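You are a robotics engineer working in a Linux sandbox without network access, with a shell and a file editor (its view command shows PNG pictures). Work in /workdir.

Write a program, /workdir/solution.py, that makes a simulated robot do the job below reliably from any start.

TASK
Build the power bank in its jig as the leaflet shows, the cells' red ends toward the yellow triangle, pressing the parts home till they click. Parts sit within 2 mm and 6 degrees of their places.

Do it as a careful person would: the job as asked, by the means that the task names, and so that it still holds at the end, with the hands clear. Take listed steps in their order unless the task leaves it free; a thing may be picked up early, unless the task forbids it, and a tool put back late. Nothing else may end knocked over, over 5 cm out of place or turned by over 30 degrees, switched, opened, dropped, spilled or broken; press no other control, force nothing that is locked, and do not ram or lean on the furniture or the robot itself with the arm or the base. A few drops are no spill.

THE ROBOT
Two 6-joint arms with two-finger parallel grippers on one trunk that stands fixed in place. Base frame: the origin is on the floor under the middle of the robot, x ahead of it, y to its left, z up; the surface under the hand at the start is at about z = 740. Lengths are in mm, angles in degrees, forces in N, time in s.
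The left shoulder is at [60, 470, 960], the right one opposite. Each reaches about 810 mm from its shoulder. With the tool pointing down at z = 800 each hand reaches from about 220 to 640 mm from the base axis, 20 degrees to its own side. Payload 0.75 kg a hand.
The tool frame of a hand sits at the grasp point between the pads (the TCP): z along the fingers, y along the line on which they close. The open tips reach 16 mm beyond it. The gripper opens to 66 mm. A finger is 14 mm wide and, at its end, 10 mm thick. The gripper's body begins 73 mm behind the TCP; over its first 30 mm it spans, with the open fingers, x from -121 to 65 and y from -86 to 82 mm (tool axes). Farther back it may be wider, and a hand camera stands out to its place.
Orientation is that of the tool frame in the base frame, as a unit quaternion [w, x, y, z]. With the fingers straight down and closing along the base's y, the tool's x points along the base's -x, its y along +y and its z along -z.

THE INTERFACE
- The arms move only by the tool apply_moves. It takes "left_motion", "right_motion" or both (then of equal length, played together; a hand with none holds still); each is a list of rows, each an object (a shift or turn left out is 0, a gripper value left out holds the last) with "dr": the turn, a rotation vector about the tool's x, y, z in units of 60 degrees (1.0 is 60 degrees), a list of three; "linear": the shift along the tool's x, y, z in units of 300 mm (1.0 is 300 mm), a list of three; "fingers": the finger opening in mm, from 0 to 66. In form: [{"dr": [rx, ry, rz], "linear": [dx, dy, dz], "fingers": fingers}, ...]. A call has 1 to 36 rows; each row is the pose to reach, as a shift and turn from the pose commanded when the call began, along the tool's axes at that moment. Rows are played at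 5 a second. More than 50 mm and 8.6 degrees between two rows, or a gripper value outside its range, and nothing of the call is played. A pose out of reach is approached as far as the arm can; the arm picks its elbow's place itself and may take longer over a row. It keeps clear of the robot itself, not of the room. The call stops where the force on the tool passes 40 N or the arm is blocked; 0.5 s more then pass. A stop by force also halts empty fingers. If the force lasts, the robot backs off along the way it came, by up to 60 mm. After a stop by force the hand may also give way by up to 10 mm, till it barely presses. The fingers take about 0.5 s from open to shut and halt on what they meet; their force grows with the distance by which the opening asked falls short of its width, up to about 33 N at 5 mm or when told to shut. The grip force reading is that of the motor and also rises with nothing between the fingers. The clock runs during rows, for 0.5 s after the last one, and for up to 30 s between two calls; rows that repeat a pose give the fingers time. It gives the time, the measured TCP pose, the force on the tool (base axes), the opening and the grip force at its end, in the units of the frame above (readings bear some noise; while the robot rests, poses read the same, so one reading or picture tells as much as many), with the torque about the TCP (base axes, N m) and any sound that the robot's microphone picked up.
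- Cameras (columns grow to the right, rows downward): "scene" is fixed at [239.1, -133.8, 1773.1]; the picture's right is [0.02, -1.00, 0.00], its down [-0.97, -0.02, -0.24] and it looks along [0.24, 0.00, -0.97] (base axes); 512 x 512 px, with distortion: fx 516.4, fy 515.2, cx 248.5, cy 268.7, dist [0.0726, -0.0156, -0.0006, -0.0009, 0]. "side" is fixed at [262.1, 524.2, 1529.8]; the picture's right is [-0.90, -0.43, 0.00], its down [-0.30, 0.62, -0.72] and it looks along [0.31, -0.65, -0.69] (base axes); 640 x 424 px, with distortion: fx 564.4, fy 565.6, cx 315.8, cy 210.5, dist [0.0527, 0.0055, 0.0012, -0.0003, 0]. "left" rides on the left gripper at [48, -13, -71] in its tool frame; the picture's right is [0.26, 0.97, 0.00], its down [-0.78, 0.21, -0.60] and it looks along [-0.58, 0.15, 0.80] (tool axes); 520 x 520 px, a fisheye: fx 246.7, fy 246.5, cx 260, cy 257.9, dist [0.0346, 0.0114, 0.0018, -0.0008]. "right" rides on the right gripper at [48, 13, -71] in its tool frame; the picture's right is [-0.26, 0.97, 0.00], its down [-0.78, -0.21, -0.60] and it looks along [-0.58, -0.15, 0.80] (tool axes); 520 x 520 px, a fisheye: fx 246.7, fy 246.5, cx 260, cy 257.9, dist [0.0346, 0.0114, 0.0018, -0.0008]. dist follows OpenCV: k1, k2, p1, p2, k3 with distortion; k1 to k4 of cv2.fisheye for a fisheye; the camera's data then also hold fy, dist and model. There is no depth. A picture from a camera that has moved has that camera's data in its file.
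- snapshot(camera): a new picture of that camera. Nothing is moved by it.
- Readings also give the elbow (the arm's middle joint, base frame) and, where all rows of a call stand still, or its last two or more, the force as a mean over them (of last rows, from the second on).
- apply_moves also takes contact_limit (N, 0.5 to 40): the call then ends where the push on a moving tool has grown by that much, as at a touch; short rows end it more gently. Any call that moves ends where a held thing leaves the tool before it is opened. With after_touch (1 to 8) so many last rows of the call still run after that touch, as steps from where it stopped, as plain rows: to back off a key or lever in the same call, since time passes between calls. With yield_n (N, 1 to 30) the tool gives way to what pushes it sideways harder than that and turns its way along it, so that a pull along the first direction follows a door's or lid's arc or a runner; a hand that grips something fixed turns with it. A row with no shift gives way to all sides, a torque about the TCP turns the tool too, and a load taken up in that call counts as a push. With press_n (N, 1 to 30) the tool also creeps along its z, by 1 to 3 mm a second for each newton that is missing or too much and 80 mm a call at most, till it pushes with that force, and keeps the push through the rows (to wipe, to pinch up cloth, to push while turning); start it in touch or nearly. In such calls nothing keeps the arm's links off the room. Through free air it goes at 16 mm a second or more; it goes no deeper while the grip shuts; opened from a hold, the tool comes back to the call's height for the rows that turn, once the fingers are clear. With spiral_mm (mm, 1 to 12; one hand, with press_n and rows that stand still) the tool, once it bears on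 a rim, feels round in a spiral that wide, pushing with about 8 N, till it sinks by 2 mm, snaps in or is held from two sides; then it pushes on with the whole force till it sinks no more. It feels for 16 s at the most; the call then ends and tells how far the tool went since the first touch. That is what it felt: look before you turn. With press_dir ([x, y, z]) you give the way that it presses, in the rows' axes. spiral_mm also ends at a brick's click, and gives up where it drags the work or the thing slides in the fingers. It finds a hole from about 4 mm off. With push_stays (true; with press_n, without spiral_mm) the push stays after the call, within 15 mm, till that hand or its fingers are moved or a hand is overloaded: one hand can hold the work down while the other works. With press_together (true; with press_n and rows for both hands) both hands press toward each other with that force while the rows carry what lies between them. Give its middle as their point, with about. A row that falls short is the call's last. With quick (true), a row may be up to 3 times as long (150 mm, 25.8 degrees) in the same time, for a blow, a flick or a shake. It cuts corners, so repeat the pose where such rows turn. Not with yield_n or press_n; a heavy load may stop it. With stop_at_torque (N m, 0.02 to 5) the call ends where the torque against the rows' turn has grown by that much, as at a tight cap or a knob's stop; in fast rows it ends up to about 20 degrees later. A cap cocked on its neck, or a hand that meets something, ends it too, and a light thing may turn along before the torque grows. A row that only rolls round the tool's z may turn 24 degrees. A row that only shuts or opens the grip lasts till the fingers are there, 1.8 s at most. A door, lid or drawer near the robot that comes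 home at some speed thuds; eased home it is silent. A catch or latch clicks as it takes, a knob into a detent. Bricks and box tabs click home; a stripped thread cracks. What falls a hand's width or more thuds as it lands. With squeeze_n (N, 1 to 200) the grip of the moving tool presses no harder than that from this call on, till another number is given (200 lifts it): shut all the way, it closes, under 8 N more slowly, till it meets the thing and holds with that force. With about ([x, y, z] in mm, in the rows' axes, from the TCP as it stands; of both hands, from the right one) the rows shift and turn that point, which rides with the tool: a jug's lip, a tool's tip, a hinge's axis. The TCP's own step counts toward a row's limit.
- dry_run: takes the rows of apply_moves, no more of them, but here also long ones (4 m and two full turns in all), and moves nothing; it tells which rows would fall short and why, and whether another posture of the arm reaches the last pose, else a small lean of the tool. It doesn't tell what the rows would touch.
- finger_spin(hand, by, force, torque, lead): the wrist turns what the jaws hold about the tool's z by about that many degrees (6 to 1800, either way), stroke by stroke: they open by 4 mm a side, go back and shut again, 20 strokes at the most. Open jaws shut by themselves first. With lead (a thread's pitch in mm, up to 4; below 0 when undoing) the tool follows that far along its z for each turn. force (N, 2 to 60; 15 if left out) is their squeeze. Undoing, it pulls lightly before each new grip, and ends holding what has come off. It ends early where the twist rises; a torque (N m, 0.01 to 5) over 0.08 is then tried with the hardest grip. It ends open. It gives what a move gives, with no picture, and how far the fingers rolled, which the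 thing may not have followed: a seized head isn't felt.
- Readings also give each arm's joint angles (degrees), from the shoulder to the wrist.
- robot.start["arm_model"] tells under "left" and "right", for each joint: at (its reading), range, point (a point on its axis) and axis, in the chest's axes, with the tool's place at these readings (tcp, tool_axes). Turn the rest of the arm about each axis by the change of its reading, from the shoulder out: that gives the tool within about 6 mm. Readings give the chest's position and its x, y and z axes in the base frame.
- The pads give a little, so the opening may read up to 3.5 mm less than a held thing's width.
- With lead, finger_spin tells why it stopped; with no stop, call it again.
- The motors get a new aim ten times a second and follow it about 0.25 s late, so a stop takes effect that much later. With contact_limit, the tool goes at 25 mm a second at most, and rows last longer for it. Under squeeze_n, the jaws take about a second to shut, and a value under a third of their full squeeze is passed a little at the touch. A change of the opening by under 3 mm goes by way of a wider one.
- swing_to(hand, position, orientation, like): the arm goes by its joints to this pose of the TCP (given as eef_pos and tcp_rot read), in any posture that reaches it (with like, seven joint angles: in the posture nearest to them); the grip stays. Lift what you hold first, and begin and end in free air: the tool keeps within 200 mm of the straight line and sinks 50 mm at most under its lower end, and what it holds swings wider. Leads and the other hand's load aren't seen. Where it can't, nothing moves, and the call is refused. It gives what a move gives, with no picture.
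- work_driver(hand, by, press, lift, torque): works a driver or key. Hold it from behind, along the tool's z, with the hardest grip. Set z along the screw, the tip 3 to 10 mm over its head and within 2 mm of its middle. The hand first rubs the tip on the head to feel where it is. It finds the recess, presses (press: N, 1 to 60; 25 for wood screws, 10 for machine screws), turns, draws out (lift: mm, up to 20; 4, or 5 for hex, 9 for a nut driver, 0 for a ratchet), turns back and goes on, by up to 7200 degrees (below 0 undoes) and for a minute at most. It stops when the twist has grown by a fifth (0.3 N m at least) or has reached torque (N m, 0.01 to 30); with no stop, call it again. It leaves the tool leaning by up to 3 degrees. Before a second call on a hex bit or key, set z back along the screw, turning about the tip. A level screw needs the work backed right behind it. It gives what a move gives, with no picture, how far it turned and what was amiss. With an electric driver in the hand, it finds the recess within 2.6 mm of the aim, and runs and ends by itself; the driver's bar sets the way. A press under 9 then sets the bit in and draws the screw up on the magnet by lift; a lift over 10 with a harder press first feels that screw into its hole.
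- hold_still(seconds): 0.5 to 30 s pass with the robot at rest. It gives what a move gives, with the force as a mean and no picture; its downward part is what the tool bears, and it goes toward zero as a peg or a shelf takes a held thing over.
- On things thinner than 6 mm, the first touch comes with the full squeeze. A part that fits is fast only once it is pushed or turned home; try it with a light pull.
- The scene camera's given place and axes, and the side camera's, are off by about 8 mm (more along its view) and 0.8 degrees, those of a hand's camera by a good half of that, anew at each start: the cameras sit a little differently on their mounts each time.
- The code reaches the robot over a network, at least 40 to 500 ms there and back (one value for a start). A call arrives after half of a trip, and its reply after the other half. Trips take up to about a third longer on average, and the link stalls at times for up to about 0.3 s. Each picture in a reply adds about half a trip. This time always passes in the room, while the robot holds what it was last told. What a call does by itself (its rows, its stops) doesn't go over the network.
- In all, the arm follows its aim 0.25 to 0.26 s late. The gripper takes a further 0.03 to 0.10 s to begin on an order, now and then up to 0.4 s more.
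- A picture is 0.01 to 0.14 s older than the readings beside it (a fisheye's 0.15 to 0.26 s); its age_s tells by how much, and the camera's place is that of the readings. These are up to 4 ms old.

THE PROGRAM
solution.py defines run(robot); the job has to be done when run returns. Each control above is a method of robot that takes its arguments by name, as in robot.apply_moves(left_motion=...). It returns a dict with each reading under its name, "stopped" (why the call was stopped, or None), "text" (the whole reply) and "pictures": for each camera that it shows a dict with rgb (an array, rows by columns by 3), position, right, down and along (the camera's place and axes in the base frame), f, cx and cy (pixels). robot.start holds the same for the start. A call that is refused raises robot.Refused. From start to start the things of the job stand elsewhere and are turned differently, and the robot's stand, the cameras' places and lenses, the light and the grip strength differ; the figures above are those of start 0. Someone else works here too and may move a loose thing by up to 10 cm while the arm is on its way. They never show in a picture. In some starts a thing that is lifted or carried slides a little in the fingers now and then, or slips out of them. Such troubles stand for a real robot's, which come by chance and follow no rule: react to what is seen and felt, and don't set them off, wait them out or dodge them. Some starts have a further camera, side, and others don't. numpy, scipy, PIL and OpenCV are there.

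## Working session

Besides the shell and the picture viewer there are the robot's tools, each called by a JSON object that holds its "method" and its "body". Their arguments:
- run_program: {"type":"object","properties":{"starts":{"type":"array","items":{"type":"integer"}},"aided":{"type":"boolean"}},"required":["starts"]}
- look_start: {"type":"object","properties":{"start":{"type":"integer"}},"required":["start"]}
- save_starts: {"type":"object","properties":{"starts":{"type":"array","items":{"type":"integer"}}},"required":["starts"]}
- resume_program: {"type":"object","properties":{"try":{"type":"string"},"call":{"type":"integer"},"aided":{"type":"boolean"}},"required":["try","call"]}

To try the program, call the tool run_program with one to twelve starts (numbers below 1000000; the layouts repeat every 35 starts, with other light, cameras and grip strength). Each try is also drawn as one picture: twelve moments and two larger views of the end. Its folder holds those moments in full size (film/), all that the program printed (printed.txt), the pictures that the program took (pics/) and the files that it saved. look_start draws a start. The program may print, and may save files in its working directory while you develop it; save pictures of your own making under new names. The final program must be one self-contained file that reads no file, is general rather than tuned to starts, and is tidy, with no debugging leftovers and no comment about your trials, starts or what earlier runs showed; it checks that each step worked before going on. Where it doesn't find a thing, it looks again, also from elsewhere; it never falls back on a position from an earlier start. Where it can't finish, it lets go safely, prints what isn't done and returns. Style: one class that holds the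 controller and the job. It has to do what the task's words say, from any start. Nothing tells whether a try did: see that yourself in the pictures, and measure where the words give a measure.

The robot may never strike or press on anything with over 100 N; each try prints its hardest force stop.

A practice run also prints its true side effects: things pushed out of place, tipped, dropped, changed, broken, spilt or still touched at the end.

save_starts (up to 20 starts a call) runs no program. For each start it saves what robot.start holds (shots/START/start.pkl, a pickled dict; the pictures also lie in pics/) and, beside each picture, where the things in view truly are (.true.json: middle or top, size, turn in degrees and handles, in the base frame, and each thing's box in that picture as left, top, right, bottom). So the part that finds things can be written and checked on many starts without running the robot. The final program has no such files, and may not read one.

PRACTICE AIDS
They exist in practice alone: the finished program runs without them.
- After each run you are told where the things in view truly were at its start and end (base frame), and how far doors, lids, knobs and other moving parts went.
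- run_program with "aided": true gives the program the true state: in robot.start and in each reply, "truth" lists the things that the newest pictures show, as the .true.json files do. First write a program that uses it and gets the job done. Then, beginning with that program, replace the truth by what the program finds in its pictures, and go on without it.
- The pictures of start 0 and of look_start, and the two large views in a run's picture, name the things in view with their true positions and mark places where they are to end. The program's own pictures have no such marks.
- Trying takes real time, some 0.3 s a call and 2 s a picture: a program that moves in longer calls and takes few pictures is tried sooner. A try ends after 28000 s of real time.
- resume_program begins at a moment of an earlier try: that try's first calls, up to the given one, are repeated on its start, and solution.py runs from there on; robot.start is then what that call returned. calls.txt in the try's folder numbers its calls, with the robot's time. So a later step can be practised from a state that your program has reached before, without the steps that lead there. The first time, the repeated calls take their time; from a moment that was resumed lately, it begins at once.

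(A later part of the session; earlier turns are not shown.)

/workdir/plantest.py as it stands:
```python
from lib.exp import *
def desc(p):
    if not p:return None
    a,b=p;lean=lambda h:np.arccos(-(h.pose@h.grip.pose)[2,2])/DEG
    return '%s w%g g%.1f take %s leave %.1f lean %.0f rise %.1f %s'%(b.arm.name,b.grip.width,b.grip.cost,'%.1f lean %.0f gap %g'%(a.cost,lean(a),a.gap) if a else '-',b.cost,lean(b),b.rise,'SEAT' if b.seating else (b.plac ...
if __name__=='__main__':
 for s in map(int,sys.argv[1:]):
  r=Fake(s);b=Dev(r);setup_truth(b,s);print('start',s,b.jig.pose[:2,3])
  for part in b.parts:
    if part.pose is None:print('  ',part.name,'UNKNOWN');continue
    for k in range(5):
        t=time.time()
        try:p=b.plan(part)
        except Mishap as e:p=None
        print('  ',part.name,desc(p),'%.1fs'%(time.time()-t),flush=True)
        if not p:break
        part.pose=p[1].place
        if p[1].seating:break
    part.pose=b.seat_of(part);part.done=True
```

```bash
cd /workdir; cat src/j_plan.py
```

```text
    # ---------------------------------------------------------------- planning

    def strain(self, arm, tools):
        """What tool poses cost for their lean; endless where the arm cannot work."""
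        shape_, tools = tools.shape[:-2], tools.reshape(-1, 4, 4)
        lean = np.arccos(np.clip(-tools[:, 2, 2], -1, 1)) / DEG
        chosen = np.flatnonzero((lean < 52) & ((tools[:, 2] @ HAND_ENDS.T).min(1) > TABLE + 4))
        farther = tools[chosen]
        farther[:, :2, 3] += 7 * unit(farther[:, :2, 3] - arm.shoulder[:2])
        joints = self.solve(arm, farther)
        usable = within_reach(joints) & self.reaches(arm, shift(z=40) @ tools[chosen])
        costs = np.full(len(tools), np.inf)
        costs[chosen[usable]] = ((lean[chosen] / 12) ** 2 + np.maximum(np.abs(joints[:, 5]) - 140, 0) / 10)[usable]
        return costs.reshape(shape_)

    def doubt(self, arm, tool):
        """What a tool pose costs for being like those that have been tried in this step already."""
        gaps = [np.abs(pose - tool)[:3] / (0.5, 0.5, 0.5, 12) for other, pose in self.tried if other is arm]
        return sum(4 / (1 + (gap ** 2).sum()) for gap in gaps)

    def hold(self, arm, grip, poses, strains, relief, seating):
        """The cheapest way to have a part in a grip: which of its twin poses, the opening and the height."""
        best = Record(cost=np.inf)
        for index in np.argsort(strains):
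            if strains[index] >= best.cost:
                break
            tool = poses[index] @ grip.pose
            bulk, shut = hand_overlap(relief, tool), finger_overlap(relief, tool, grip.width)
            burden = strains[index] + self.doubt(arm, tool)
            for play, cost in ((2.5, 0),) if seating else ((16, 0), (9, 0.7), (4, 2.5)):
                gap = min(grip.width + play, 66)
                depths = np.maximum(finger_overlap(relief, tool, gap), shut)
                if seating:
                    rise = max(depths[0] + 0.3, bulk, 0)
                    cost += burden + 0.4 * rise if rise < 15 else np.inf
                else:
                    rise = 0
                    cost += burden + np.clip(depths + 0.3, 0, 1) @ (12, 3, 1) if bulk < 0 else np.inf
                    cost += np.inf if depths[0] > 1.5 else 0
                if cost < best.cost:
                    best = Record(cost=cost, arm=arm, grip=grip, pose=poses[index], gap=gap, rise=rise, seating=seating)
        return best

    def free_spots(self, part, relief, stances):
        """Poses in which a part can be set down on level ground between the arms."""
        heights, model = relief[2][::4, ::4], part.model
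        x, y = CORNER[:, None, None] + 4 * GRAIN * np.indices(heights.shape)
        room = sum(cv2.distanceTransform((np.abs(heights - level) < 0.3).astype(np.uint8), cv2.DIST_L2, 5)
                   for level in (TABLE, TABLE + 5)) * 4 * GRAIN
        room = np.minimum(room, x - self.tray.pose[0, 3] + TRAY.high[0])
        beyond = np.max([np.hypot(x - arm.shoulder[0], y - arm.shoulder[1]) for arm in self.arms], 0) - 575
        cost = np.where(room > 7, (np.maximum(beyond, 0) / 40) ** 2 + np.maximum(25 - room, 0) / 6, np.inf)
        foot, spots = skin(model.corners, 2.5), []
        for index in range(14):
            cell = np.unravel_index(cost.argmin(), cost.shape)
            cost[np.hypot(x - x[cell], y - y[cell]) < (16 if index < 8 else 70)] = np.inf
            for stance, yaw in product(stances, range(0, 360, 30)):
                pose = standing(model, shift(x[cell], y[cell]) @ turn(z=yaw) @ stance, heights[cell])
                points = apply(pose, foot)
                if height_at(relief[2], points).max() - 0.3 < heights[cell] < height_at(relief[0], points).min() + 0.3:
                    spots.append(pose)
        return spots

    def route(self, part, spots, relief):
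        """The cost and the first two holds of the cheapest way to a part's seat, by way of any of some spots.

        The costs of taking the part at each place, and of leaving it there, begin as bounds
        and are worked out only where the cheapest route leads.
        """
        sort, holder = part.kind, self.holder(part)
        grips_ = sort.grips + [part.grip] * bool(holder)
        ways, places = list(product(self.arms, grips_)), [part.pose, self.seat_of(part)] + spots
        tilts = (0, 9, -9) if len(sort.stances) > 2 else (0,)
        twins, upright = np.vstack([sort.twins @ turn(y=tilt) for tilt in tilts]), len(sort.twins)
        tools = twins @ np.array([grip.pose for grip in grips_])[:, None]
        strains = np.array([np.vstack([self.strain(arm, place @ tools) for arm in self.arms]) for place in places])
        strains[1] *= 2
        strains[..., upright:] += 6
        strains[:2, :, upright:] = np.inf
        shares = np.array([grip.cost / 2 for _, grip in ways])
        costs = np.array([strains[..., :upright].min(2), strains.min(2)]) + shares
        costs[0, 1] = costs[1, 0] = np.inf
        holds = {}
        if holder:
            way = (1 + (holder is self.right)) * len(grips_) - 1
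            costs[0, 0], holds[0, 0, way] = np.where(np.arange(len(ways)) == way, 0, np.inf), None
        for _ in range(1500):
            total, steps = cheapest_route(*costs)
            fresh = [step for step in steps if step not in holds]
            if not fresh:
                return Record(cost=total, holds=[holds[step] for step in steps[:2]],
                              least=costs[0, 0].min() + costs[1, 1].min() + DETOUR_COST)
            for leaving, place, way in fresh:
                count = len(twins) if leaving else upright
                hold = self.hold(*ways[way], places[place] @ twins, strains[place, way, :count], relief, place == 1)
                hold.place = places[place]
                holds[leaving, place, way], costs[leaving, place, way] = hold, hold.cost + shares[way]
        return Record(cost=np.inf, holds=[], least=np.inf)

    def plan(self, part):
        """The holds at both ends of a part's next move: to its seat, or to a spot from which it is seated better."""
        relief = relief_of(self.scenery(part))
        best = self.route(part, [], relief)
        if not best.cost < best.least + DETOUR_COST:
            stances = part.kind.stances if part.pose[2, 2] < 0.7 and len(part.kind.stances) > 2 else part.kind.stances[:1]
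            best = min(best, self.route(part, self.free_spots(part, relief, stances), relief), key=lambda route: route.cost)
        return best.holds

    def turning_hold(self, part):
        """A hold askew across a part that cannot be taken as it lies; closing the fingers turns it."""
        model, relief, best = part.model, relief_of(self.scenery(part)), Record(cost=np.inf)
        length = int(np.argmax(model.high - model.low))
        along = shift(*part.pose[:3, 3]) @ turn(z=np.arctan2(part.pose[1, length], part.pose[0, length]) / DEG)
        extent = np.ptp(apply(inverse(along) @ part.pose, model.corners), axis=0)
        for skew, place in product((25, -25, 40, -40, 55, -55), (0, 0.25, -0.25)):
            width = extent[1] / np.cos(skew * DEG) + 14 * np.tan(abs(skew) * DEG)
            if width > 61:
                continue
            for grip in grips(width, skew, (place * extent[0], 0, 0), min(extent[2] / 3.6, 5), corner=1):
                grip.pose = inverse(part.pose) @ along @ grip.pose
                for arm in self.arms:
                    hold = self.hold(arm, grip, part.pose[None], self.strain(arm, part.pose @ grip.pose[None]), relief, False)
                    hold.cost += abs(skew) / 20 + 8 * abs(place)
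                    best = min(best, hold, key=lambda option: option.cost)
        if np.isinf(best.cost):
            raise Mishap(f"the {part.name} lies where the hands cannot take it")
        return best

    def effort(self, part, pose, relief):
        """The least cost of taking a part in a pose."""
        poses, least = pose @ part.kind.twins, np.inf
        for arm, grip in product(self.arms, part.kind.grips):
            if grip.cost < least:
                hold = self.hold(arm, grip, poses, self.strain(arm, poses @ grip.pose), relief, False)
                least = min(least, grip.cost + hold.cost)
        return least

    def choose_among_equals(self, part):
        """Lets a step use that one of the loose parts of its kind which is easiest to take."""
        equals = [other for other in self.parts if other.kind is part.kind and not other.done and other.pose is not None]
        if len(equals) > 1:
            other = min(equals, key=lambda one: self.effort(one, one.pose, relief_of(self.scenery(one))))
            part.pose, other.pose, part.last_seen, other.last_seen = other.pose, part.pose, other.last_seen, part.last_seen

    def fingertip(self, ways, pose, relief):
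        """Of some ways to touch a part in a pose with shut fingers, the best one and the arm for it."""
        tools = pose @ [way.pose for way in ways]
        clutter = np.array([np.clip(finger_overlap(relief, tool, 0) + 0.3, 0, 1) @ (60, 12, 2)
                            + 1000 * (hand_overlap(relief, tool) > 0) for tool in tools])
        costs = np.array([self.strain(arm, tools) + clutter + 2 * arm.parked + [self.doubt(arm, tool) for tool in tools]
                          + np.abs(self.solve(arm, tools)[:, 5] - arm.joints[5]) / 200 for arm in self.arms])
        side, index = np.unravel_index(costs.argmin(), costs.shape)
        return Record(cost=costs.min(), arm=self.arms[side], pose=tools[index], touch=ways[index].touch)
```

```bash
cd /workdir; cat src/k_job.py src/l_run.py
```

```text
    # ---------------------------------------------------------------- handling

    def refit(self, part, views, sigma, search=0.0):
        """Corrects a part's pose by pictures; tells how well it matches them."""
        found = fit(views, [body(part.model, part.pose)], self.scenery(part), shift(*part.pose[:3, 3]), sigma, search,
                    (8, 5, 3, 2) if search else (5, 3, 2))
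        if found.score > POOR_MATCH:
            part.pose = found.motion @ part.pose
        return found.score

    def track(self, part, views, sigma, search=0.0):
        """Makes sure that a loose part lies about where it is thought to."""
        part.last_seen = part.pose
        for view in views:
            self.aim_view(view)
        score = self.refit(part, views, sigma, search)
        if score < SURE_MATCH:
            found = self.locate(part, views, part.pose)
            if found.score > max(score + 0.1, POOR_MATCH) and not same_room(part.model, found.pose, part.pose):
                part.pose, score = found.pose, 0
        if score < POOR_MATCH:
            self.lose(part)
            raise Mishap(f"the {part.name} is not where it was")
        if part.model is CELL:
            part.pose = red_end_first(views, part.pose)

    def refit_held(self, arm, view):
        """Corrects the place of a part in the fingers; tells whether it has slid far from its grip."""
        part, tool = arm.held, self.hand(arm)
        group, others, handle = [body(part.model, part.pose)], self.scenery(part), tool @ shift(*part.grip.touch)
        best = fit([view], group, others, handle, spread(0.7, 0.2, 0.5, 0.4, 1.5, 0.6), 0, (5, 3, 2))
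        if best.score < SURE_MATCH:
            starts = np.vstack([np.diag(spread(4, 0, 3, 0, 10, 0))[[0, 2, 4]] * sign for sign in (1, -1, 2, -2)])
            trials = [fit([view], group, others, handle, spread(6, 0.4, 4, 1.5, 15, 3), 0, (7, 4, 3, 2), start) for start in starts]
            other = max(trials, key=lambda trial: (trial.score - 0.3) * trial.count)
            best = other if other.score > best.score + 0.12 else best
        if best.score > POOR_MATCH:
            part.pose = best.motion @ part.pose
            part.in_hand = inverse(tool) @ part.pose
        slide = untwist(shift(*-part.grip.touch) @ part.in_hand @ part.grip.pose @ shift(*part.grip.touch))
        slid = np.linalg.norm(slide[:3]) > 3 or np.linalg.norm(slide[3:]) > 7 * DEG
        if slid:
            part.grip = Record(**dict(vars(part.grip), pose=inverse(part.in_hand)))
        return slid

    def seat_of(self, part):
        """Where a part belongs."""
        shell = self.parts[0]
        if part is shell or not shell.done:
            return self.jig.pose @ shift(z=BED) @ part.seat
        return shell.pose @ inverse(shell.seat) @ part.seat

    def refit_assembly(self, view, point):
        """Corrects the pose of the jig, as seen near a point, and that of what is built so far in it."""
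        built = [part for part in self.parts if part.done]
        for things, sigma in (([self.jig] + built, spread(1, 1, 1, 0.3, 0.3, 0.3)), (built, spread(0.2, 0.2, 0.01, 0.01, 0.01, 0.1))):
            if things:
                found = fit([view], [body(thing.model, thing.pose) for thing in things], self.scenery(*things), shift(*point),
                            sigma, 0, (4, 3, 2), rigid=things is not built)
                for thing in things:
                    thing.pose = found.motion @ thing.pose if found.score > POOR_MATCH else thing.pose

    def close_on(self, part, hold):
        """Brings the fingers around a part and shuts them; does nothing more if the part has moved."""
        arm, grip = hold.arm, hold.grip
        twin, planned, views = inverse(part.pose) @ hold.pose, part.pose, []
        self.take_turn(arm)
        for height, gap, sigma, search in ((40, max(hold.gap, 50), spread(4, 4, 1, 2, 2, 5), 6),
                                           (14, hold.gap, spread(1.5, 1.5, 0.7, 1, 1, 2), 0)):
            self.travel(arm, shift(z=height) @ part.pose @ twin @ grip.pose, gap)
            views.append(self.look(arm))
            self.track(part, views, keeping_level(part.pose, sigma), search)
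            twin = min(part.kind.twins @ twin, key=lambda turned: np.abs((part.pose @ turned - hold.pose)[:3, :3]).sum())
            if max(apart(part.kind, part.pose, planned)) > 7 or not self.reaches(arm, shift(z=14) @ part.pose @ twin @ grip.pose):
                return False
        part.pose = part.pose @ twin
        self.tried.append((arm, part.pose @ grip.pose))
        if self.settle(arm, part.pose @ grip.pose, grip.touch, 0.7) > 3:
            self.lose(part)
            raise Mishap(f"the fingers do not get around the {part.name}")
        self.set_gap(arm, 0, squeeze_n=15)
        return True

    def pick(self, part, hold):
        """Takes a part and lifts it; tells whether it is held as planned."""
        arm, grip = hold.arm, hold.grip
        if not self.close_on(part, hold):
            return False
        if abs(arm.gap - grip.width + 0.8) > 2.5:
            self.set_gap(arm, hold.gap)
            self.lose(part)
            raise Mishap(f"the fingers missed the {part.name}")
        contact = shift(*grip.touch)
        slip = untwist(inverse(self.hand(arm) @ contact) @ part.pose @ grip.pose @ contact) * (1, 0, 1, 0, 1, 0)
        arm.held, part.grip = part, grip
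        part.in_hand = contact @ twist(slip) @ inverse(grip.pose @ contact)
        self.move(arm, shift(z=25) @ self.hand(arm), stride=6)
        return not self.refit_held(arm, self.look(arm))

    def release(self, arm, gap):
        """Opens the fingers a little, draws them up and opens them wide."""
        if arm.held:
            arm.held.pose, arm.held = self.hand(arm) @ arm.held.in_hand, None
        self.set_gap(arm, gap)
        self.move(arm, shift(z=28) @ self.hand(arm), stride=5)
        self.set_gap(arm, 60)

    def set_down(self, part, hold):
        arm, tilted = hold.arm, abs(part.pose[2, 2] - hold.place[2, 2]) > 0.5
        self.travel(arm, shift(z=14) @ hold.pose @ inverse(part.in_hand))
        if self.refit_held(arm, self.look(arm)):
            return
        goal = hold.pose @ inverse(part.in_hand)
        self.move(arm, shift(z=5) @ goal, stride=2)
        self.move(arm, shift(z=-1.2) @ goal, stride=1, free=False)
        if self.miss(arm, goal, hold.grip.touch)[2] > 1:
            self.move(arm, shift(z=-3) @ goal, stride=1, free=False)
        if self.miss(arm, goal, hold.grip.touch)[2] > 5:
            self.tried.append((arm, goal))
            raise Mishap(f"the {part.name} cannot be set down")
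        self.release(arm, hold.gap)
        part.pose = shift(*(part.pose - hold.pose)[:2, 3]) @ hold.place
        if tilted:
            self.lose(part)
        else:
            self.track(part, [self.look(arm)], spread(3, 3, 0.5, 0.2, 0.2, 5), 5)

    def insert(self, part, hold):
        arm, touch = hold.arm, hold.grip.touch
        twin = inverse(self.seat_of(part)) @ hold.pose
        foot = apply(self.seat_of(part), skin(part.model.corners, 2))
        low = max(hold.rise, part.kind.rest)
        entry = max(overlap(relief_of(self.scenery(part))[1:2], foot)[0] + 1.5, low, part.kind.rest + 2.5)

        def goal(height):
            return shift(z=height) @ self.seat_of(part) @ twin @ inverse(part.in_hand)

        for height in (entry + 14, entry + 3):
            self.travel(arm, goal(height))
            view = self.look(arm)
            if self.refit_held(arm, view):
                return
            self.refit_assembly(view, self.seat_of(part)[:3, 3])
        self.tried.append((arm, goal(0)))
        self.settle(arm, goal(entry), touch, 0.45)
        if not self.clicked:
            self.move(arm, goal(low - 0.8), stride=0.8, free=False)
        if not self.clicked and self.miss(arm, goal(low), touch)[2] > 3.5 and self.doubt(arm, goal(0)) < 9:
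            raise Mishap(f"the {part.name} does not go in")
        self.release(arm, hold.gap)
        if not self.clicked:
            view = self.look(arm)
            self.refit_assembly(view, self.seat_of(part)[:3, 3])
            part.pose = shift(z=part.kind.rest) @ self.seat_of(part)
            self.track(part, [view], spread(1, 1, 1.5, 1, 1, 2))

    def roll_free(self, part):
        """Rolls a cell away from what it lies against, under the fingertips; tells whether there was a way."""
        relief, options = relief_of(self.scenery(part)), []
        for side in (1, -1):
            ways = [way for x in (0, 10, -10) for way in grips(0, 90, (x, -5 * side, 9), 0, pitches=(0,))]
            rolled = part.pose @ shift(y=10 * side)
            if overlap(relief[:1], apply(rolled, skin(box(-30, 30, -4, 4, -8, 0), 2)))[0] < 1:
                touch = self.fingertip(ways, part.pose, relief)
                options.append((touch.cost + self.effort(part, rolled, relief), touch, 20 * side * part.pose[:3, 1]))
        cost, touch, stroke = min(options, key=lambda option: option[0], default=(np.inf, None, None))
        if cost > 100:
            return False
        self.reach_down(touch, -2)
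        self.move(touch.arm, shift(*stroke) @ shift(z=-2) @ touch.pose, stride=1.5, free=False)
        self.release(touch.arm, 0)
        self.lose(part)
        return True

    def carry(self, part):
        """Makes the next move with a part: to its seat, to a better spot, or only so that it can be taken."""
        holds = self.plan(part)
        if not holds and self.holder(part):
            self.put_aside(self.holder(part))
        elif not holds:
            if part.model is not CELL or not self.roll_free(part):
                hold = self.turning_hold(part)
                if self.close_on(part, hold):
                    self.release(hold.arm, hold.gap)
                    self.lose(part)
        elif self.holder(part) or self.pick(part, holds[0]):
            (self.insert if holds[1].seating else self.set_down)(part, holds[1])

    def put_aside(self, arm):
        """Lowers a held part onto free ground, turned as it is, and lets it go."""
        part = arm.held
        relief = relief_of(self.scenery(part))
        for spot in self.free_spots(part, relief, FLAT[:1]):
            pose = standing(part.model, shift(*(spot - part.pose)[:2, 3]) @ part.pose, height_at(relief[0], spot[:3, 3]))
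            tool = pose @ inverse(part.in_hand)
            tool = shift(z=max(finger_overlap(relief, tool, arm.gap)[1], hand_overlap(relief, tool), 0)) @ tool
            if self.reaches(arm, tool):
                self.travel(arm, shift(z=10) @ tool)
                self.move(arm, tool, stride=2, free=False)
                break
        self.release(arm, min(arm.gap + 8, 66))
        self.lose(part)

    def reach_down(self, touch, height):
        """Brings shut fingers straight down to a height over the pose of a touch."""
        self.take_turn(touch.arm)
        self.travel(touch.arm, shift(z=height + 15) @ touch.pose, 0)
        self.settle(touch.arm, shift(z=height + 5) @ touch.pose, touch.touch, 0.8)
        self.move(touch.arm, shift(z=height) @ touch.pose, stride=1, free=False)

    def press(self, part):
        """Presses on a part that lies in its seat, harder and harder, till it clicks."""
        ways = [way for yaw in (0, 45, 90, 135) for way in grips(0, yaw, part.kind.press, 0, corner=1)]
        seat = self.seat_of(part)
        touch = self.fingertip(ways, seat, relief_of(self.scenery(part)))
        if np.isinf(touch.cost):
            raise Mishap(f"the {part.name} cannot be pressed")
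        height, aim = np.clip((part.pose - seat)[2, 3], part.kind.rest, 12) - 1, touch.pose
        self.tried.append((touch.arm, touch.pose))
        self.lose(part)
        self.reach_down(touch, height)
        for force in range(4, part.kind.force + 1, 4):
            miss = self.miss(touch.arm, touch.pose, touch.touch)
            if self.clicked or miss[2] < -8:
                break
            aim = shift(*(-0.5 * miss[:2])) @ aim
            self.push(touch.arm, aim, touch.touch, force)
        self.move(touch.arm, shift(z=28) @ touch.pose, stride=5)

    # ----------------------------------------------------------------- the job

    def recover(self):
        """Draws the hands up after a mishap and notes what they no longer hold."""
        for arm in self.arms:
            if arm.held and arm.gap < arm.held.grip.width - 3.5:
                arm.held.pose = self.hand(arm) @ arm.held.in_hand
                self.lose(arm.held)
                arm.held = None
            if not arm.parked:
                with suppress(Mishap):
                    self.play(arm, [joint_angles(arm.shoulder, self.above(arm, arm.command))])
                self.synchronise(arm)

    def lies_in_seat(self, part):
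        aside, above = apart(part.kind, part.pose, self.seat_of(part))
        return not self.holder(part) and (aside < 4 and above < 16 if part.kind.press else aside < 2 and above < 2)

    def build_in(self, part):
        """Brings a part to its seat and presses it home, whatever happens on the way."""
        presses, mishaps, trouble = 0, 0, "it does not go home"
        self.clicked, self.tried = False, []
        self.choose_among_equals(part)
        for _ in range(14):
            try:
                if mishaps >= 2 and not self.holder(part):
                    mishaps = 0
                    self.take_stock()
                if part.pose is None:
                    self.find(part)
                if not self.lies_in_seat(part) or presses == 2:
                    presses = 0
                    self.carry(part)
                elif not part.kind.press:
                    part.pose = self.bedded(part)
                    return
                else:
                    presses += 1
                    self.press(part)
            except Mishap as mishap:
                mishaps, trouble = mishaps + 1, mishap
                self.recover()
            if self.clicked and not self.holder(part):
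                part.pose = self.seat_of(part)
                return
        raise Mishap(f"the {part.name} is not built in: {trouble}")

    def bedded(self, shell):
        """The pose of the lower shell, taken to lie flat in the jig."""
        seat = self.seat_of(shell)
        return seat @ twist(untwist(inverse(seat) @ shell.pose) * (1, 1, 0, 0, 0, 1))

    def finish(self):
        """Lets go of whatever is held and takes the hands away."""
        self.recover()
        for arm in self.arms:
            with suppress(Mishap):
                if arm.held:
                    self.put_aside(arm)
            with suppress(Mishap):
                self.park(arm)

    def run(self):
        try:
            self.prepare()
            self.take_stock()
            for part in self.parts:
                self.build_in(part)
                part.done = True
        except (Mishap, self.robot.Refused) as mishap:
            print(f"Stopped: {mishap}.")
        self.finish()
        missing = [part.name for part in self.parts if not part.done]
        print("Not built in: " + ", ".join(missing) + "." if missing else "The power bank is built.")


def run(robot):
    PowerBankBuilder(robot).run()
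```

```bash
cd /workdir; cat lib/trace.py lib/xp.py sol_wig.py; cat ed.py lg
```

```text
# traced builder for development runs: everything goes to log.txt
from lib.dev import *
import lib.dev as D, traceback, resource
from plantest import desc
LOG=open('log.txt','w',buffering=1)
_fit=D.fit
def spy_fit(views,group,others,handle,sigma,*a,**k):
    f=_fit(views,group,others,handle,sigma,*a,**k);f.views,f.group,f.others=views,group,others;D.LAST=f;return f
D.fit=spy_fit
class Quiet(Spy):
    clock=0;cap=2900
    def __getattr__(s,k):
        f=getattr(s.r,k)
        def g(**kw):
            if s.clock>s.cap:raise TimeoutError('cap')
            r=f(**kw);s.n+=1;s.last=r;s.clock=r.get('clock',s.clock)
            if r.get('truth') is not None:s.truth=r['truth']
            if r.get('stopped') or r.get('heard'):print('      [%d] %s %s'%(s.n,r.get('stopped') or '',r.get('heard') or ''),file=LOG)
            return r
        return g
def pose_txt(p):return 'None' if p is None else '(%.1f %.1f %.1f h%.1f up%.2f)'%(*p[:3,3],heading(p),p[2,2])
class Traced(PowerBankBuilder):
    shots=0;keep=True
    def log(s,*a):print('%4d %5.0f'%(s.robot.n,s.robot.clock),*a,file=LOG)
    def picture(s,views,part,pose,tag):
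        Traced.shots+=1
        try:
            ims=[draw(v,[body(part.model,pose)],s.scenery(part),n=300) for v in views[-2:]]
            cv2.imwrite('f%03d_%s.jpg'%(Traced.shots,tag),np.hstack(ims))
        except Exception as e:s.log('draw',e)
        return '#%d'%Traced.shots
    def true(s,part):
        T=[t for t in (true_things(s.robot) or []) if t['name']==TRUE_NAME.get(part.name,part.name)] if s.robot.truth else []
        p=part.pose if part.pose is not None else part.last_seen
        if not T:return ''
        t=min(T,key=lambda t:np.linalg.norm(t['centre']-p[:3,3])) if p is not None else T[0]
        return 'TRUE(%g %g %g h%g t%g)'%(*t['centre'],(t['yaw']+270)%360-180,t['tilt'])
    def snapshot(s,arm):
        v=super().snapshot(arm)
        if s.keep:p=s.robot.last['pictures'][arm.name];s.save('snap%04d'%s.robot.n,dict(arm=arm.name,pic=dict(p,rgb=cv2.imencode('.png',p['rgb'])[1])))
        return v
    def save(s,tag,extra=None):
        ix=lambda p:None if p is None else [i for i,q in enumerate(s.parts) if q is p][0]
        pickle.dump(dict(extra=extra,n=s.robot.n,shots=Traced.shots,state=s.state,cov=s.covariance,jig=s.jig.pose,tray=s.tray.pose,obstacles=s.obstacles,first=s.first_tones if tag.startswith("step") else {},tried=[(a.name,p) for a,p in s.tried],clicked=s.clicked,
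          arms=[dict(vars(a),held=ix(a.held)) for a in s.arms],parts=[{k:v for k,v in vars(p).items() if k not in('kind','model')} for p in s.parts]),open('ck_%s.pkl'%tag,'wb'))
    def load(s,path):
        d=pickle.load(open(path,'rb'));s.robot.n=d['n'];Traced.shots=d['shots'];s.state,s.covariance=d['state'],d['cov'];s.jig.pose,s.tray.pose=d['jig'],d['tray']
        s.obstacles,s.calibrated,s.clicked,s.first_tones=d['obstacles'],True,d.get('clicked',False),d.get('first',{});s.tried=[(getattr(s,a),p) for a,p in d.get('tried',[])]
        s.parts=[Record(**p,kind=KINDS[p['name']],model=KINDS[p['name']].model) for p in d['parts']]
        for a,v in zip(s.arms,d['arms']):vars(a).update(v);a.held=None if v['held'] is None else s.parts[v['held']]
        return d['extra']
    def overview(s,camera='scene'):
        v=super().overview(camera);s.log('overview',camera)
        if s.keep:s.save('over%04d'%s.robot.n,s.robot.last['pictures'][camera])
        return v
    def calibrate(s,arm,*a):r=super().calibrate(arm,*a);s.log('calibrate',arm.name,r,s.state[arm.slots]);return r
    def map_obstacles(s,v):super().map_obstacles(v);s.log('obstacles',pose_txt(s.jig.pose),pose_txt(s.tray.pose),*['%s-%s'%(o.model.low[:2].round(),o.model.high[:2].round()) for o in s.obstacles])
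    def locate(s,part,views,place):
        t=time.process_time();r=super().locate(part,views,place);keep=part.pose;part.pose=r.pose
        s.log('  locate',part.name,'at',place[:2,3].round(),'%.2f m%.0f'%(r.score,r.merit),pose_txt(r.pose),s.true(part),s.picture(views,part,r.pose,'loc') if r.pose is not None else '','%.1fs'%(time.process_time()-t));part.pose=keep;return r
    def refit(s,part,views,*a,**k):
        r=super().refit(part,views,*a,**k);f=D.LAST
        s.log('  refit',part.name,'%.2f %d'%(r,f.count),six(twist(f.step)),pose_txt(part.pose),s.true(part),s.picture(views,part,f.motion@f.group[0].pose,'fit'));return r
    def refit_held(s,arm,view):
        part=arm.held;before=part.in_hand;r=super().refit_held(arm,view);f=D.LAST;c=shift(*part.grip.touch)
        s.log('  held','%.2f %d'%(f.score,f.count),'gap %.1f'%arm.gap,six(inverse(c)@part.in_hand@inverse(before)@c),'SLID'*int(r),pose_txt(part.pose),s.true(part),s.picture([view],part,part.pose,'held'));return r
    def refit_assembly(s,view,point):
        a=s.seat_of(s.parts[0]),s.parts[0].pose;super().refit_assembly(view,point);f=D.LAST
        s.log('  asm','%.2f %d'%(f.score,f.count),'jig',six(inverse(a[0])@s.seat_of(s.parts[0])),'shell in jig',six(inverse(s.seat_of(s.parts[0]))@s.parts[0].pose)[[0,1,5]] if s.parts[0].done else '')
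    def settle(s,arm,pose,point,*a,**k):
        n=s.robot.n;r=super().settle(arm,pose,point,*a,**k);s.log('  settle',s.robot.n-n,s.miss(arm,pose,point));return r
    def plan(s,part):
        t=time.process_time();r=super().plan(part);s.log(' plan',part.name,desc(r),'%.1fs'%(time.process_time()-t));return r
    def push(s,arm,pose,point,force):super().push(arm,pose,point,force);s.log('  push',arm.name,force,s.miss(arm,pose,point),arm.force)
    def release(s,arm,gap):
        if arm.held:s.log('  release',pose_txt(s.hand(arm)@arm.held.in_hand),'seat',pose_txt(s.seat_of(arm.held)),'gap %.1f'%arm.gap,arm.force)
        super().release(arm,gap)
    def roll_free(s,part):r=super().roll_free(part);s.log(' roll_free',r);return r
    def turning_hold(s,part):r=super().turning_hold(part);s.log(' turning',r.cost,r.grip.width);return r
    def put_aside(s,arm):s.log(' put_aside');super().put_aside(arm)
    def recover(s):
        e=sys.exc_info()[1];s.log('RECOVER',e);super().recover()
    def build_in(s,part):
        if part.done:return
        i=[q is part for q in s.parts].index(True);s.save('step%02d'%i);s.log('STEP',i,part.name,'cpu %.0f mem %d'%(time.process_time(),resource.getrusage(0).ru_maxrss/1024))
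        super().build_in(part);s.log('DONE',part.name,s.true(part))
def go(robot,cls=Traced,resume=None):
    robot=Quiet(robot);b=cls(robot)
    if resume:
        b.load(resume);b.note(robot.start)
        b.prepare=lambda:[b.synchronise(a) for a in b.arms]
        if 'step' in resume:
            ts=b.take_stock
            def once():b.take_stock=ts
            b.take_stock=once
    try:b.run()
    except Exception:traceback.print_exc(file=LOG);print('CRASH',traceback.format_exc()[-400:])
    b.log('END cpu %.0f'%time.process_time())
# helpers for resumed experiments
from lib.trace import *
import lib.trace as TR
def resumed(robot,path,cls=Traced):
    robot=Quiet(robot);robot.cap=1e9;b=cls(robot);b.keep=False;b.load('/workdir/runs/'+path);b.note(robot.start);return b
def spiral(b,arm,width,force,direction=None):
    tool=arm.command;d=(tool[:3,:3].T@(-UP)).tolist()
    r=b.note(b.robot.apply_moves(**{arm.name+'_motion':[{}]*3},press_n=force,spiral_mm=width,press_dir=d));return r
import sys; sys.path.insert(0,'/workdir')
from lib.xp import *
import json
START=int(os.getcwd().split('start')[1]);rng=np.random.default_rng(START)
OUT=open('pecks.jsonl','w',buffering=1)
class X(Traced):
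    keep=False
    def run(s):
        s.prepare();s.take_stock()
        for part in s.parts:
            if part.name in('lower shell','torch panel','port panel','upper shell'):
                try:s.build_in(part);part.done=True
                except Mishap as e:s.log('FAIL',e);break
        s.finish()
    def wrist(s,arm,pose,point,offsets):
        joints=s.solve(arm,pose)
        def state(j):h=s.hand(arm,j);return np.r_[apply(h,point)[:2],untwist(h@inverse(pose))[5]/DEG]
        J=np.array([state(joints+d)-state(joints) for d in np.eye(6)[3:]*.01]).T/.01
        return np.c_[np.zeros((len(offsets),3)),np.linalg.solve(J,np.transpose(offsets)).T]
    def insert(s,part,hold):
        arm,touch=hold.arm,hold.grip.touch
        twin=inverse(s.seat_of(part))@hold.pose
        rim={'lower shell':7.1,'upper shell':9.4}.get(part.name,9.7);low=max(hold.rise,part.kind.rest)
        goal=lambda h,o=(0,0):shift(z=h)@s.seat_of(part)@shift(*o)@twin@inverse(part.in_hand)
        bottom=lambda:apply(part.in_hand@inverse(twin),(0,0,part.model.low[2]))
        def err(h):
            b=shift(z=part.model.low[2]);return six(inverse(shift(z=h)@s.seat_of(part)@b)@s.hand(arm)@part.in_hand@inverse(twin)@b).round(2).tolist()
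        def relook():
            a=part.in_hand;v=s.look(arm);r=s.refit_held(arm,v);s.refit_assembly(v,s.seat_of(part)[:3,3]);return r,six(inverse(a)@part.in_hand).round(2).tolist()
        for h in(rim+15,rim+7):
            s.travel(arm,goal(h))
            if relook()[0]:return
        n=0 if getattr(part,'tested',0) or part is s.parts[0] else 12;part.tested=1
        half=max(part.model.high[:2]);h=max(rim-5,low-1)
        def circling(top,end,radii,o,centre=np.zeros(3)):
            t=np.arange(len(radii));ph=rng.uniform(0,6.3)
            off=np.c_[np.cos(t*.85+ph),np.sin(t*.85+ph),np.sin(t*.53+ph)*.5/half/DEG]*np.array(radii)[:,None]+centre
            return list(np.array([s.solve(arm,goal(z,o)) for z in np.linspace(top,end,len(radii))])+s.wrist(arm,goal(rim,o),bottom(),off))
        order=rng.permutation(4)
        for k in range(n+6):
            o=rng.uniform(-.8,.8,2)*(k<n and k>=4);variant=int(order[k%4]) if k<n else (0,2,1)[k%3];t=s.robot.n;mid=None
            s.move(arm,goal(rim+11,o),stride=3)
            lead=s.line(arm,arm.joints,s.solve(arm,goal(rim+2.5,o)),1.2)
            if variant<2:
                R=(1.2,2.2)[variant];s.glide(arm,lead+circling(rim+2.3,h,R*np.minimum(1,np.minimum(np.arange(30)/3,np.arange(30)[::-1]/4)),o),free=False,holds=2)
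            elif variant==2:
                s.glide(arm,lead+s.line(arm,lead[-1],s.solve(arm,goal(rim-2,o)),.8),free=False,holds=1);mid=err(rim-2)
                here=s.hand(arm);g=goal(rim+mid[2]-2,o);c=-np.r_[(apply(here,bottom())-apply(g,bottom()))[:2],untwist(here@inverse(g))[5]/DEG]
                path=circling(rim-2,h,np.r_[np.linspace(0,3,26),2,1,0],o,c);keep=arm.joints;arm.joints=np.r_[s.solve(arm,goal(rim-1.9,o))[:3],keep[3:]]
                s.glide(arm,path,free=False,holds=2)
            else:s.glide(arm,lead+s.line(arm,lead[-1],s.solve(arm,goal(h,o)),.8),free=False,holds=2)
            e=err(h);f=arm.force.round(1).tolist();heard=s.robot.last.get('heard');true=s.true(part)
            rec=dict(part=part.name,start=START,arm=arm.name,w=hold.grip.width,lean=round(float(np.arccos(-goal(0)[2,2].clip(-1,1))/DEG)),k=k,v=variant,o=o.round(2).tolist(),h=h,e=e,mid=mid,f=f,heard=heard,n=t)
            if k>=n and e[2]<2.5:print(json.dumps(dict(rec,d=None,slid=False)),file=OUT);break
            s.move(arm,goal(rim+12),stride=1.5);s.move(arm,goal(rim+6),stride=1.2)
            slid,d=relook()
            print(json.dumps(dict(rec,d=d,slid=bool(slid))),file=OUT)
            if slid:return
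        if not s.clicked:s.move(arm,goal(low-.8),stride=.8,free=False)
        s.release(arm,hold.gap)
        if not s.clicked:
            view=s.look(arm);s.refit_assembly(view,s.seat_of(part)[:3,3]);part.pose=shift(z=part.kind.rest)@s.seat_of(part);s.track(part,[view],spread(1,1,1.5,1,1,2))
def run(robot):
    Quiet.cap=1750;go(robot,X)
def sub(f,a,b):
    f=f if '/' in f else [g for g in __import__('glob').glob('/workdir/src/*.py') if g.split('/')[-1].startswith(f)][0]
    s=open(f).read();assert s.count(a)==1,(f,a,s.count(a));open(f,'w').write(s.replace(a,b))
#!/bin/bash
# lg run start from to : compact log
f=$(ls -d /workdir/runs/$1_start$2)/log.txt
awk -v a=${3:-0} -v b=${4:-99999} '{n=$1; gsub(/[\[\]]/,"",n); if (n+0>=a && n+0<=b) print}' $f | grep -v ' asm ' | sed -E 's/ up1.00//g; s/ +/ /g; s/\[ /[/g; s/ \]/]/g; s/; the commanded pose is now the measured one//; s/ t0\)/)/' | cut -c1-190
```

```bash
cd /workdir; for d in runs/025_* runs/029_* runs/027_* runs/023_*; do echo "== $d: $(grep -c 'left the tool' $d/log.txt) slips; $(grep -c SLID $d/log.txt) slid; $(grep RECOVER $d/log.txt | sed -E 's/.*RECOVER the //; s/; the comm.*//' | sort | uniq -c | sort -rn | awk '{$1=$1; printf "%s | ", $0}' | cut -c1-330)"; done; cat plantest.py | head -30; cat lib/rp.py lib/dev.py
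```

```text
== runs/025_start1: 0 slips; 0 slid; 2 upper shell does not go in | 1 lower shell does not go in | 1 711 2020 RECOVER None | 
== runs/025_start17: 0 slips; 0 slid; 4 cell lies where the hands cannot take it | 1 right arm was stopped: stopped in row 5 (right hand): the force on the tool passed its limit at 40 N (the readings are from after the stop) | 1 right arm was stopped: stopped in row 4 (right hand): the force on the tool passed its limit at 40 N (the readings are from after the stop)
== runs/025_start18: 0 slips; 1 slid; 14 cell lies where the hands cannot take it | 1 307 832 RECOVER None | 
== runs/025_start2: 0 slips; 0 slid; 1 button is not where it was | 1 546 1442 RECOVER None | 
== runs/025_start21: 4 slips; 1 slid; 10 port panel lies where the hands cannot take it | 2 right arm was stopped: stopped in row 7 (right hand): the held thing left the tool | 1 port panel is not where it was | 1 lower shell does not go in | 1 fingers do not get around the port panel | 1 802 2216 RECOVER None | 
== runs/025_start23: 0 slips; 1 slid; 8 torch panel is not where it was | 1 torch panel does not go in | 1 port panel is not where it was | 1 879 2376 RECOVER None | 
== runs/025_start25: 0 slips; 3 slid; 3 torch panel does not go in | 1 upper shell does not go in | 1 881 2421 RECOVER None | 
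== runs/025_start31: 0 slips; 1 slid; 2 upper shell does not go in | 2 torch panel is not where it was | 1 port panel is not where it was | 1 807 2045 RECOVER None | 
== runs/025_start4: 0 slips; 2 slid; 1 lower shell does not go in | 1 button lies where the hands cannot take it | 1 button is not where it was | 1 728 2144 RECOVER None | 
== runs/025_start5: 0 slips; 1 slid; 8 port panel lies where the hands cannot take it | 2 port panel does not go in | 1 fingers do not get around the port panel | 1 689 1826 RECOVER None | 
== runs/029_start0: 0 slips; 1 slid; 1 453 1306 RECOVER None | 
== runs/029_start1: 0 slips; 2 slid; 2 port panel is not where it was | 1 515 1527 RECOVER None | 
== runs/029_start10: 2 slips; 1 slid; 1 port panel is not where it was | 1 left arm was stopped: stopped in row 7 (left hand): the held thing left the tool | 1 492 1452 RECOVER None | 
== runs/029_start12: 0 slips; 1 slid; 1 port panel is not where it was | 1 456 1307 RECOVER None | 
== runs/029_start3: 0 slips; 2 slid; 2 port panel is not where it was | 1 torch panel is not where it was | 1 443 1245 RECOVER None | 
== runs/029_start31: 0 slips; 1 slid; 1 upper shell is not where it was | 1 torch panel is not where it was | 1 511 1348 RECOVER None | 
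== runs/029_start6: 0 slips; 1 slid; 1 torch panel is not where it was | 1 502 1379 RECOVER None | 
== runs/029_start7: 0 slips; 0 slid; 13 port panel lies where the hands cannot take it | 1 port panel is not where it was | 1 410 1096 RECOVER None | 
== runs/029_start8: 0 slips; 1 slid; 1 port panel is not where it was | 1 455 1237 RECOVER None | 
== runs/029_start9: 0 slips; 1 slid; 5 port panel is not where it was | 1 torch panel is not where it was | 
== runs/027_start0: 0 slips; 0 slid; 2 torch panel is not where it was | 
== runs/027_start1: 0 slips; 1 slid; 8 torch panel lies where the hands cannot take it | 3 torch panel is not where it was | 1 455 1296 RECOVER None | 
== runs/027_start10: 0 slips; 0 slid; 3 torch panel is not where it was | 1 632 1759 RECOVER None | 
== runs/027_start12: 0 slips; 1 slid; 12 torch panel is not where it was | 1 488 1446 RECOVER None | 
== runs/027_start3: 3 slips; 1 slid; 1 torch panel is not where it was | 1 left arm was stopped: stopped in row 6 (left hand): the held thing left the tool | 1 635 1679 RECOVER None | 
== runs/027_start31: 0 slips; 1 slid; 1 port panel is not where it was | 1 521 1295 RECOVER None | 
== runs/027_start6: 0 slips; 1 slid; 4 torch panel is not where it was | 1 558 1489 RECOVER None | 
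== runs/027_start7: 0 slips; 1 slid; 2 torch panel is not where it was | 1 upper shell is not where it was | 1 637 1532 RECOVER None | 
== runs/027_start8: 2 slips; 1 slid; 9 upper shell lies where the hands cannot take it | 1 left arm was stopped: stopped in row 11 (left hand): the held thing left the tool | 1 560 1506 RECOVER None | 
== runs/027_start9: 0 slips; 3 slid; 4 port panel is not where it was | 1 623 1717 RECOVER None | 
== runs/023_start0: 0 slips; 2 slid; 13 fingers missed the torch panel | 1 798 2057 RECOVER None | 
== runs/023_start1: 2 slips; 0 slid; 14 charge board is not where it was | 1 right arm was stopped: stopped in row 6 (right hand): the force on the tool passed its limit at 40 N (the readings are from after the stop) | 1 right arm was stopped: stopped in row 3 (right hand): the force on the tool passed its limit at 40 N (the readings are from after the stop) | 1 ri
== runs/023_start3: 2 slips; 5 slid; 2 left arm was stopped: stopped in row 6 (left hand): the force on the tool passed its limit at 40 N (the readings are from after the stop) | 1 left arm was stopped: stopped in row 7 (left hand): the held thing left the tool | 1 left arm was stopped: stopped in row 5 (left hand): the force on the tool passed its limit at 40 N (t
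from lib.exp import *
def desc(p):
    if not p:return None
    a,b=p;lean=lambda h:np.arccos(-(h.pose@h.grip.pose)[2,2])/DEG
    return '%s w%g g%.1f take %s leave %.1f lean %.0f rise %.1f %s'%(b.arm.name,b.grip.width,b.grip.cost,'%.1f lean %.0f gap %g'%(a.cost,lean(a),a.gap) if a else '-',b.cost,lean(b),b.rise,'SEAT' if b.seating else (b.place[:3,3].round(),round(heading(b.place)),'up%.1f'%b.place[2,2]))
if __name__=='__main__':
 for s in map(int,sys.argv[1:]):
  r=Fake(s);b=Dev(r);setup_truth(b,s);print('start',s,b.jig.pose[:2,3])
  for part in b.parts:
    if part.pose is None:print('  ',part.name,'UNKNOWN');continue
    for k in range(5):
        t=time.time()
        try:p=b.plan(part)
        except Mishap as e:p=None
        print('  ',part.name,desc(p),'%.1fs'%(time.time()-t),flush=True)
        if not p:break
        part.pose=p[1].place
        if p[1].seating:break
    part.pose=b.seat_of(part);part.done=True
# replay of traced runs
from lib.exp import *
import lib.trace as TR
os.remove('log.txt')
def ck(run,s,n,cls=None):
    d='/workdir/runs/%s_start%d/'%(run,s);r=Fake(s)
    class B(cls or PowerBankBuilder):load=TR.Traced.load
    b=B(r);e=b.load(d+'ck_snap%04d.pkl'%n)
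    r.pic=dict(e['pic'],rgb=cv2.imdecode(e['pic']['rgb'],1));arm=b.left if e['arm']=='left' else b.right
    return b,arm,b.snapshot(arm)
def snaps(run,s):return [int(f[-8:-4]) for f in sorted(glob.glob('/workdir/runs/%s_start%d/ck_snap*'%(run,s)))]
# development harness: builds the namespace from src/, logs calls and views
import glob,pickle,time,sys,os
SRC=''.join(open(f).read() for f in sorted(glob.glob('/workdir/src/*.py')))
exec(compile(SRC,'/workdir/v/built.py','exec'));open('/workdir/v/built.py','w').write(SRC)
np.set_printoptions(precision=2,suppress=True,linewidth=200)
def six(T):return untwist(T)*[1,1,1,1/DEG,1/DEG,1/DEG]
def draw(view,bodies,others=(),c=None,span=None,n=560,gamma=.65,dots=True):
    e=outline(view,list(bodies),list(others),1.5);px=project(view,e.points)
    if c is None and len(px): x0,y0=np.maximum(px.min(0)-12,0).astype(int);s=int(np.ptp(px,axis=0).max()+24)
    elif c is None: x0=y0=0;s=520
    else: s=span;x0,y0=(project(view,np.array(c,float))-s/2).astype(int)
    k=n/s;im=cv2.warpAffine(np.ascontiguousarray(view.rgb[...,::-1]),np.array([[k,0,-x0*k],[0,k,-y0*k]],float),(n,n),flags=cv2.INTER_CUBIC)
    im=(255*(im/255.)**gamma).astype(np.uint8)
    for p in px if dots else []:
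        u,v=np.round((p-[x0,y0])*k).astype(int)
        if 0<=u<n-1 and 0<=v<n-1:im[v:v+2,u:u+2]=(0,255,0)
    return im
class Spy:
    def __init__(s,robot):s.r=robot;s.start=robot.start;s.Refused=robot.Refused;s.n=0;s.keys=set();s.last=robot.start;s.truth=robot.start.get('truth')
    def __getattr__(s,k):
        f=getattr(s.r,k)
        def g(**kw):
            r=f(**kw);s.n+=1;s.last=r
            if r.get('truth') is not None:s.truth=r['truth']
            extra=[l for l in r.get('text','').split('\n') if l and not l.startswith(('clock','left','right','chest'))]
            new=set(r)-s.keys;s.keys|=new
            
            if extra and k!='snapshot':print('  [%d %s]'%(s.n,k),' | '.join(extra)[:400])
            return r
        return g
def true_things(robot):
    t=robot.truth;return t['things'] if isinstance(t,dict) else t
TRUE_NAME={'cell':'lithium cell','indicator':'charge indicator','button':'power button','window':'indicator window'}
def shot_things(s):
    import json
    th={}
    for f in glob.glob(f'/workdir/shots/{s%35}/pics/*.true.json'):
        for t in json.load(open(f))['things']: th[(t['name'],tuple(t['centre']))]=t
    return list(th.values())
```

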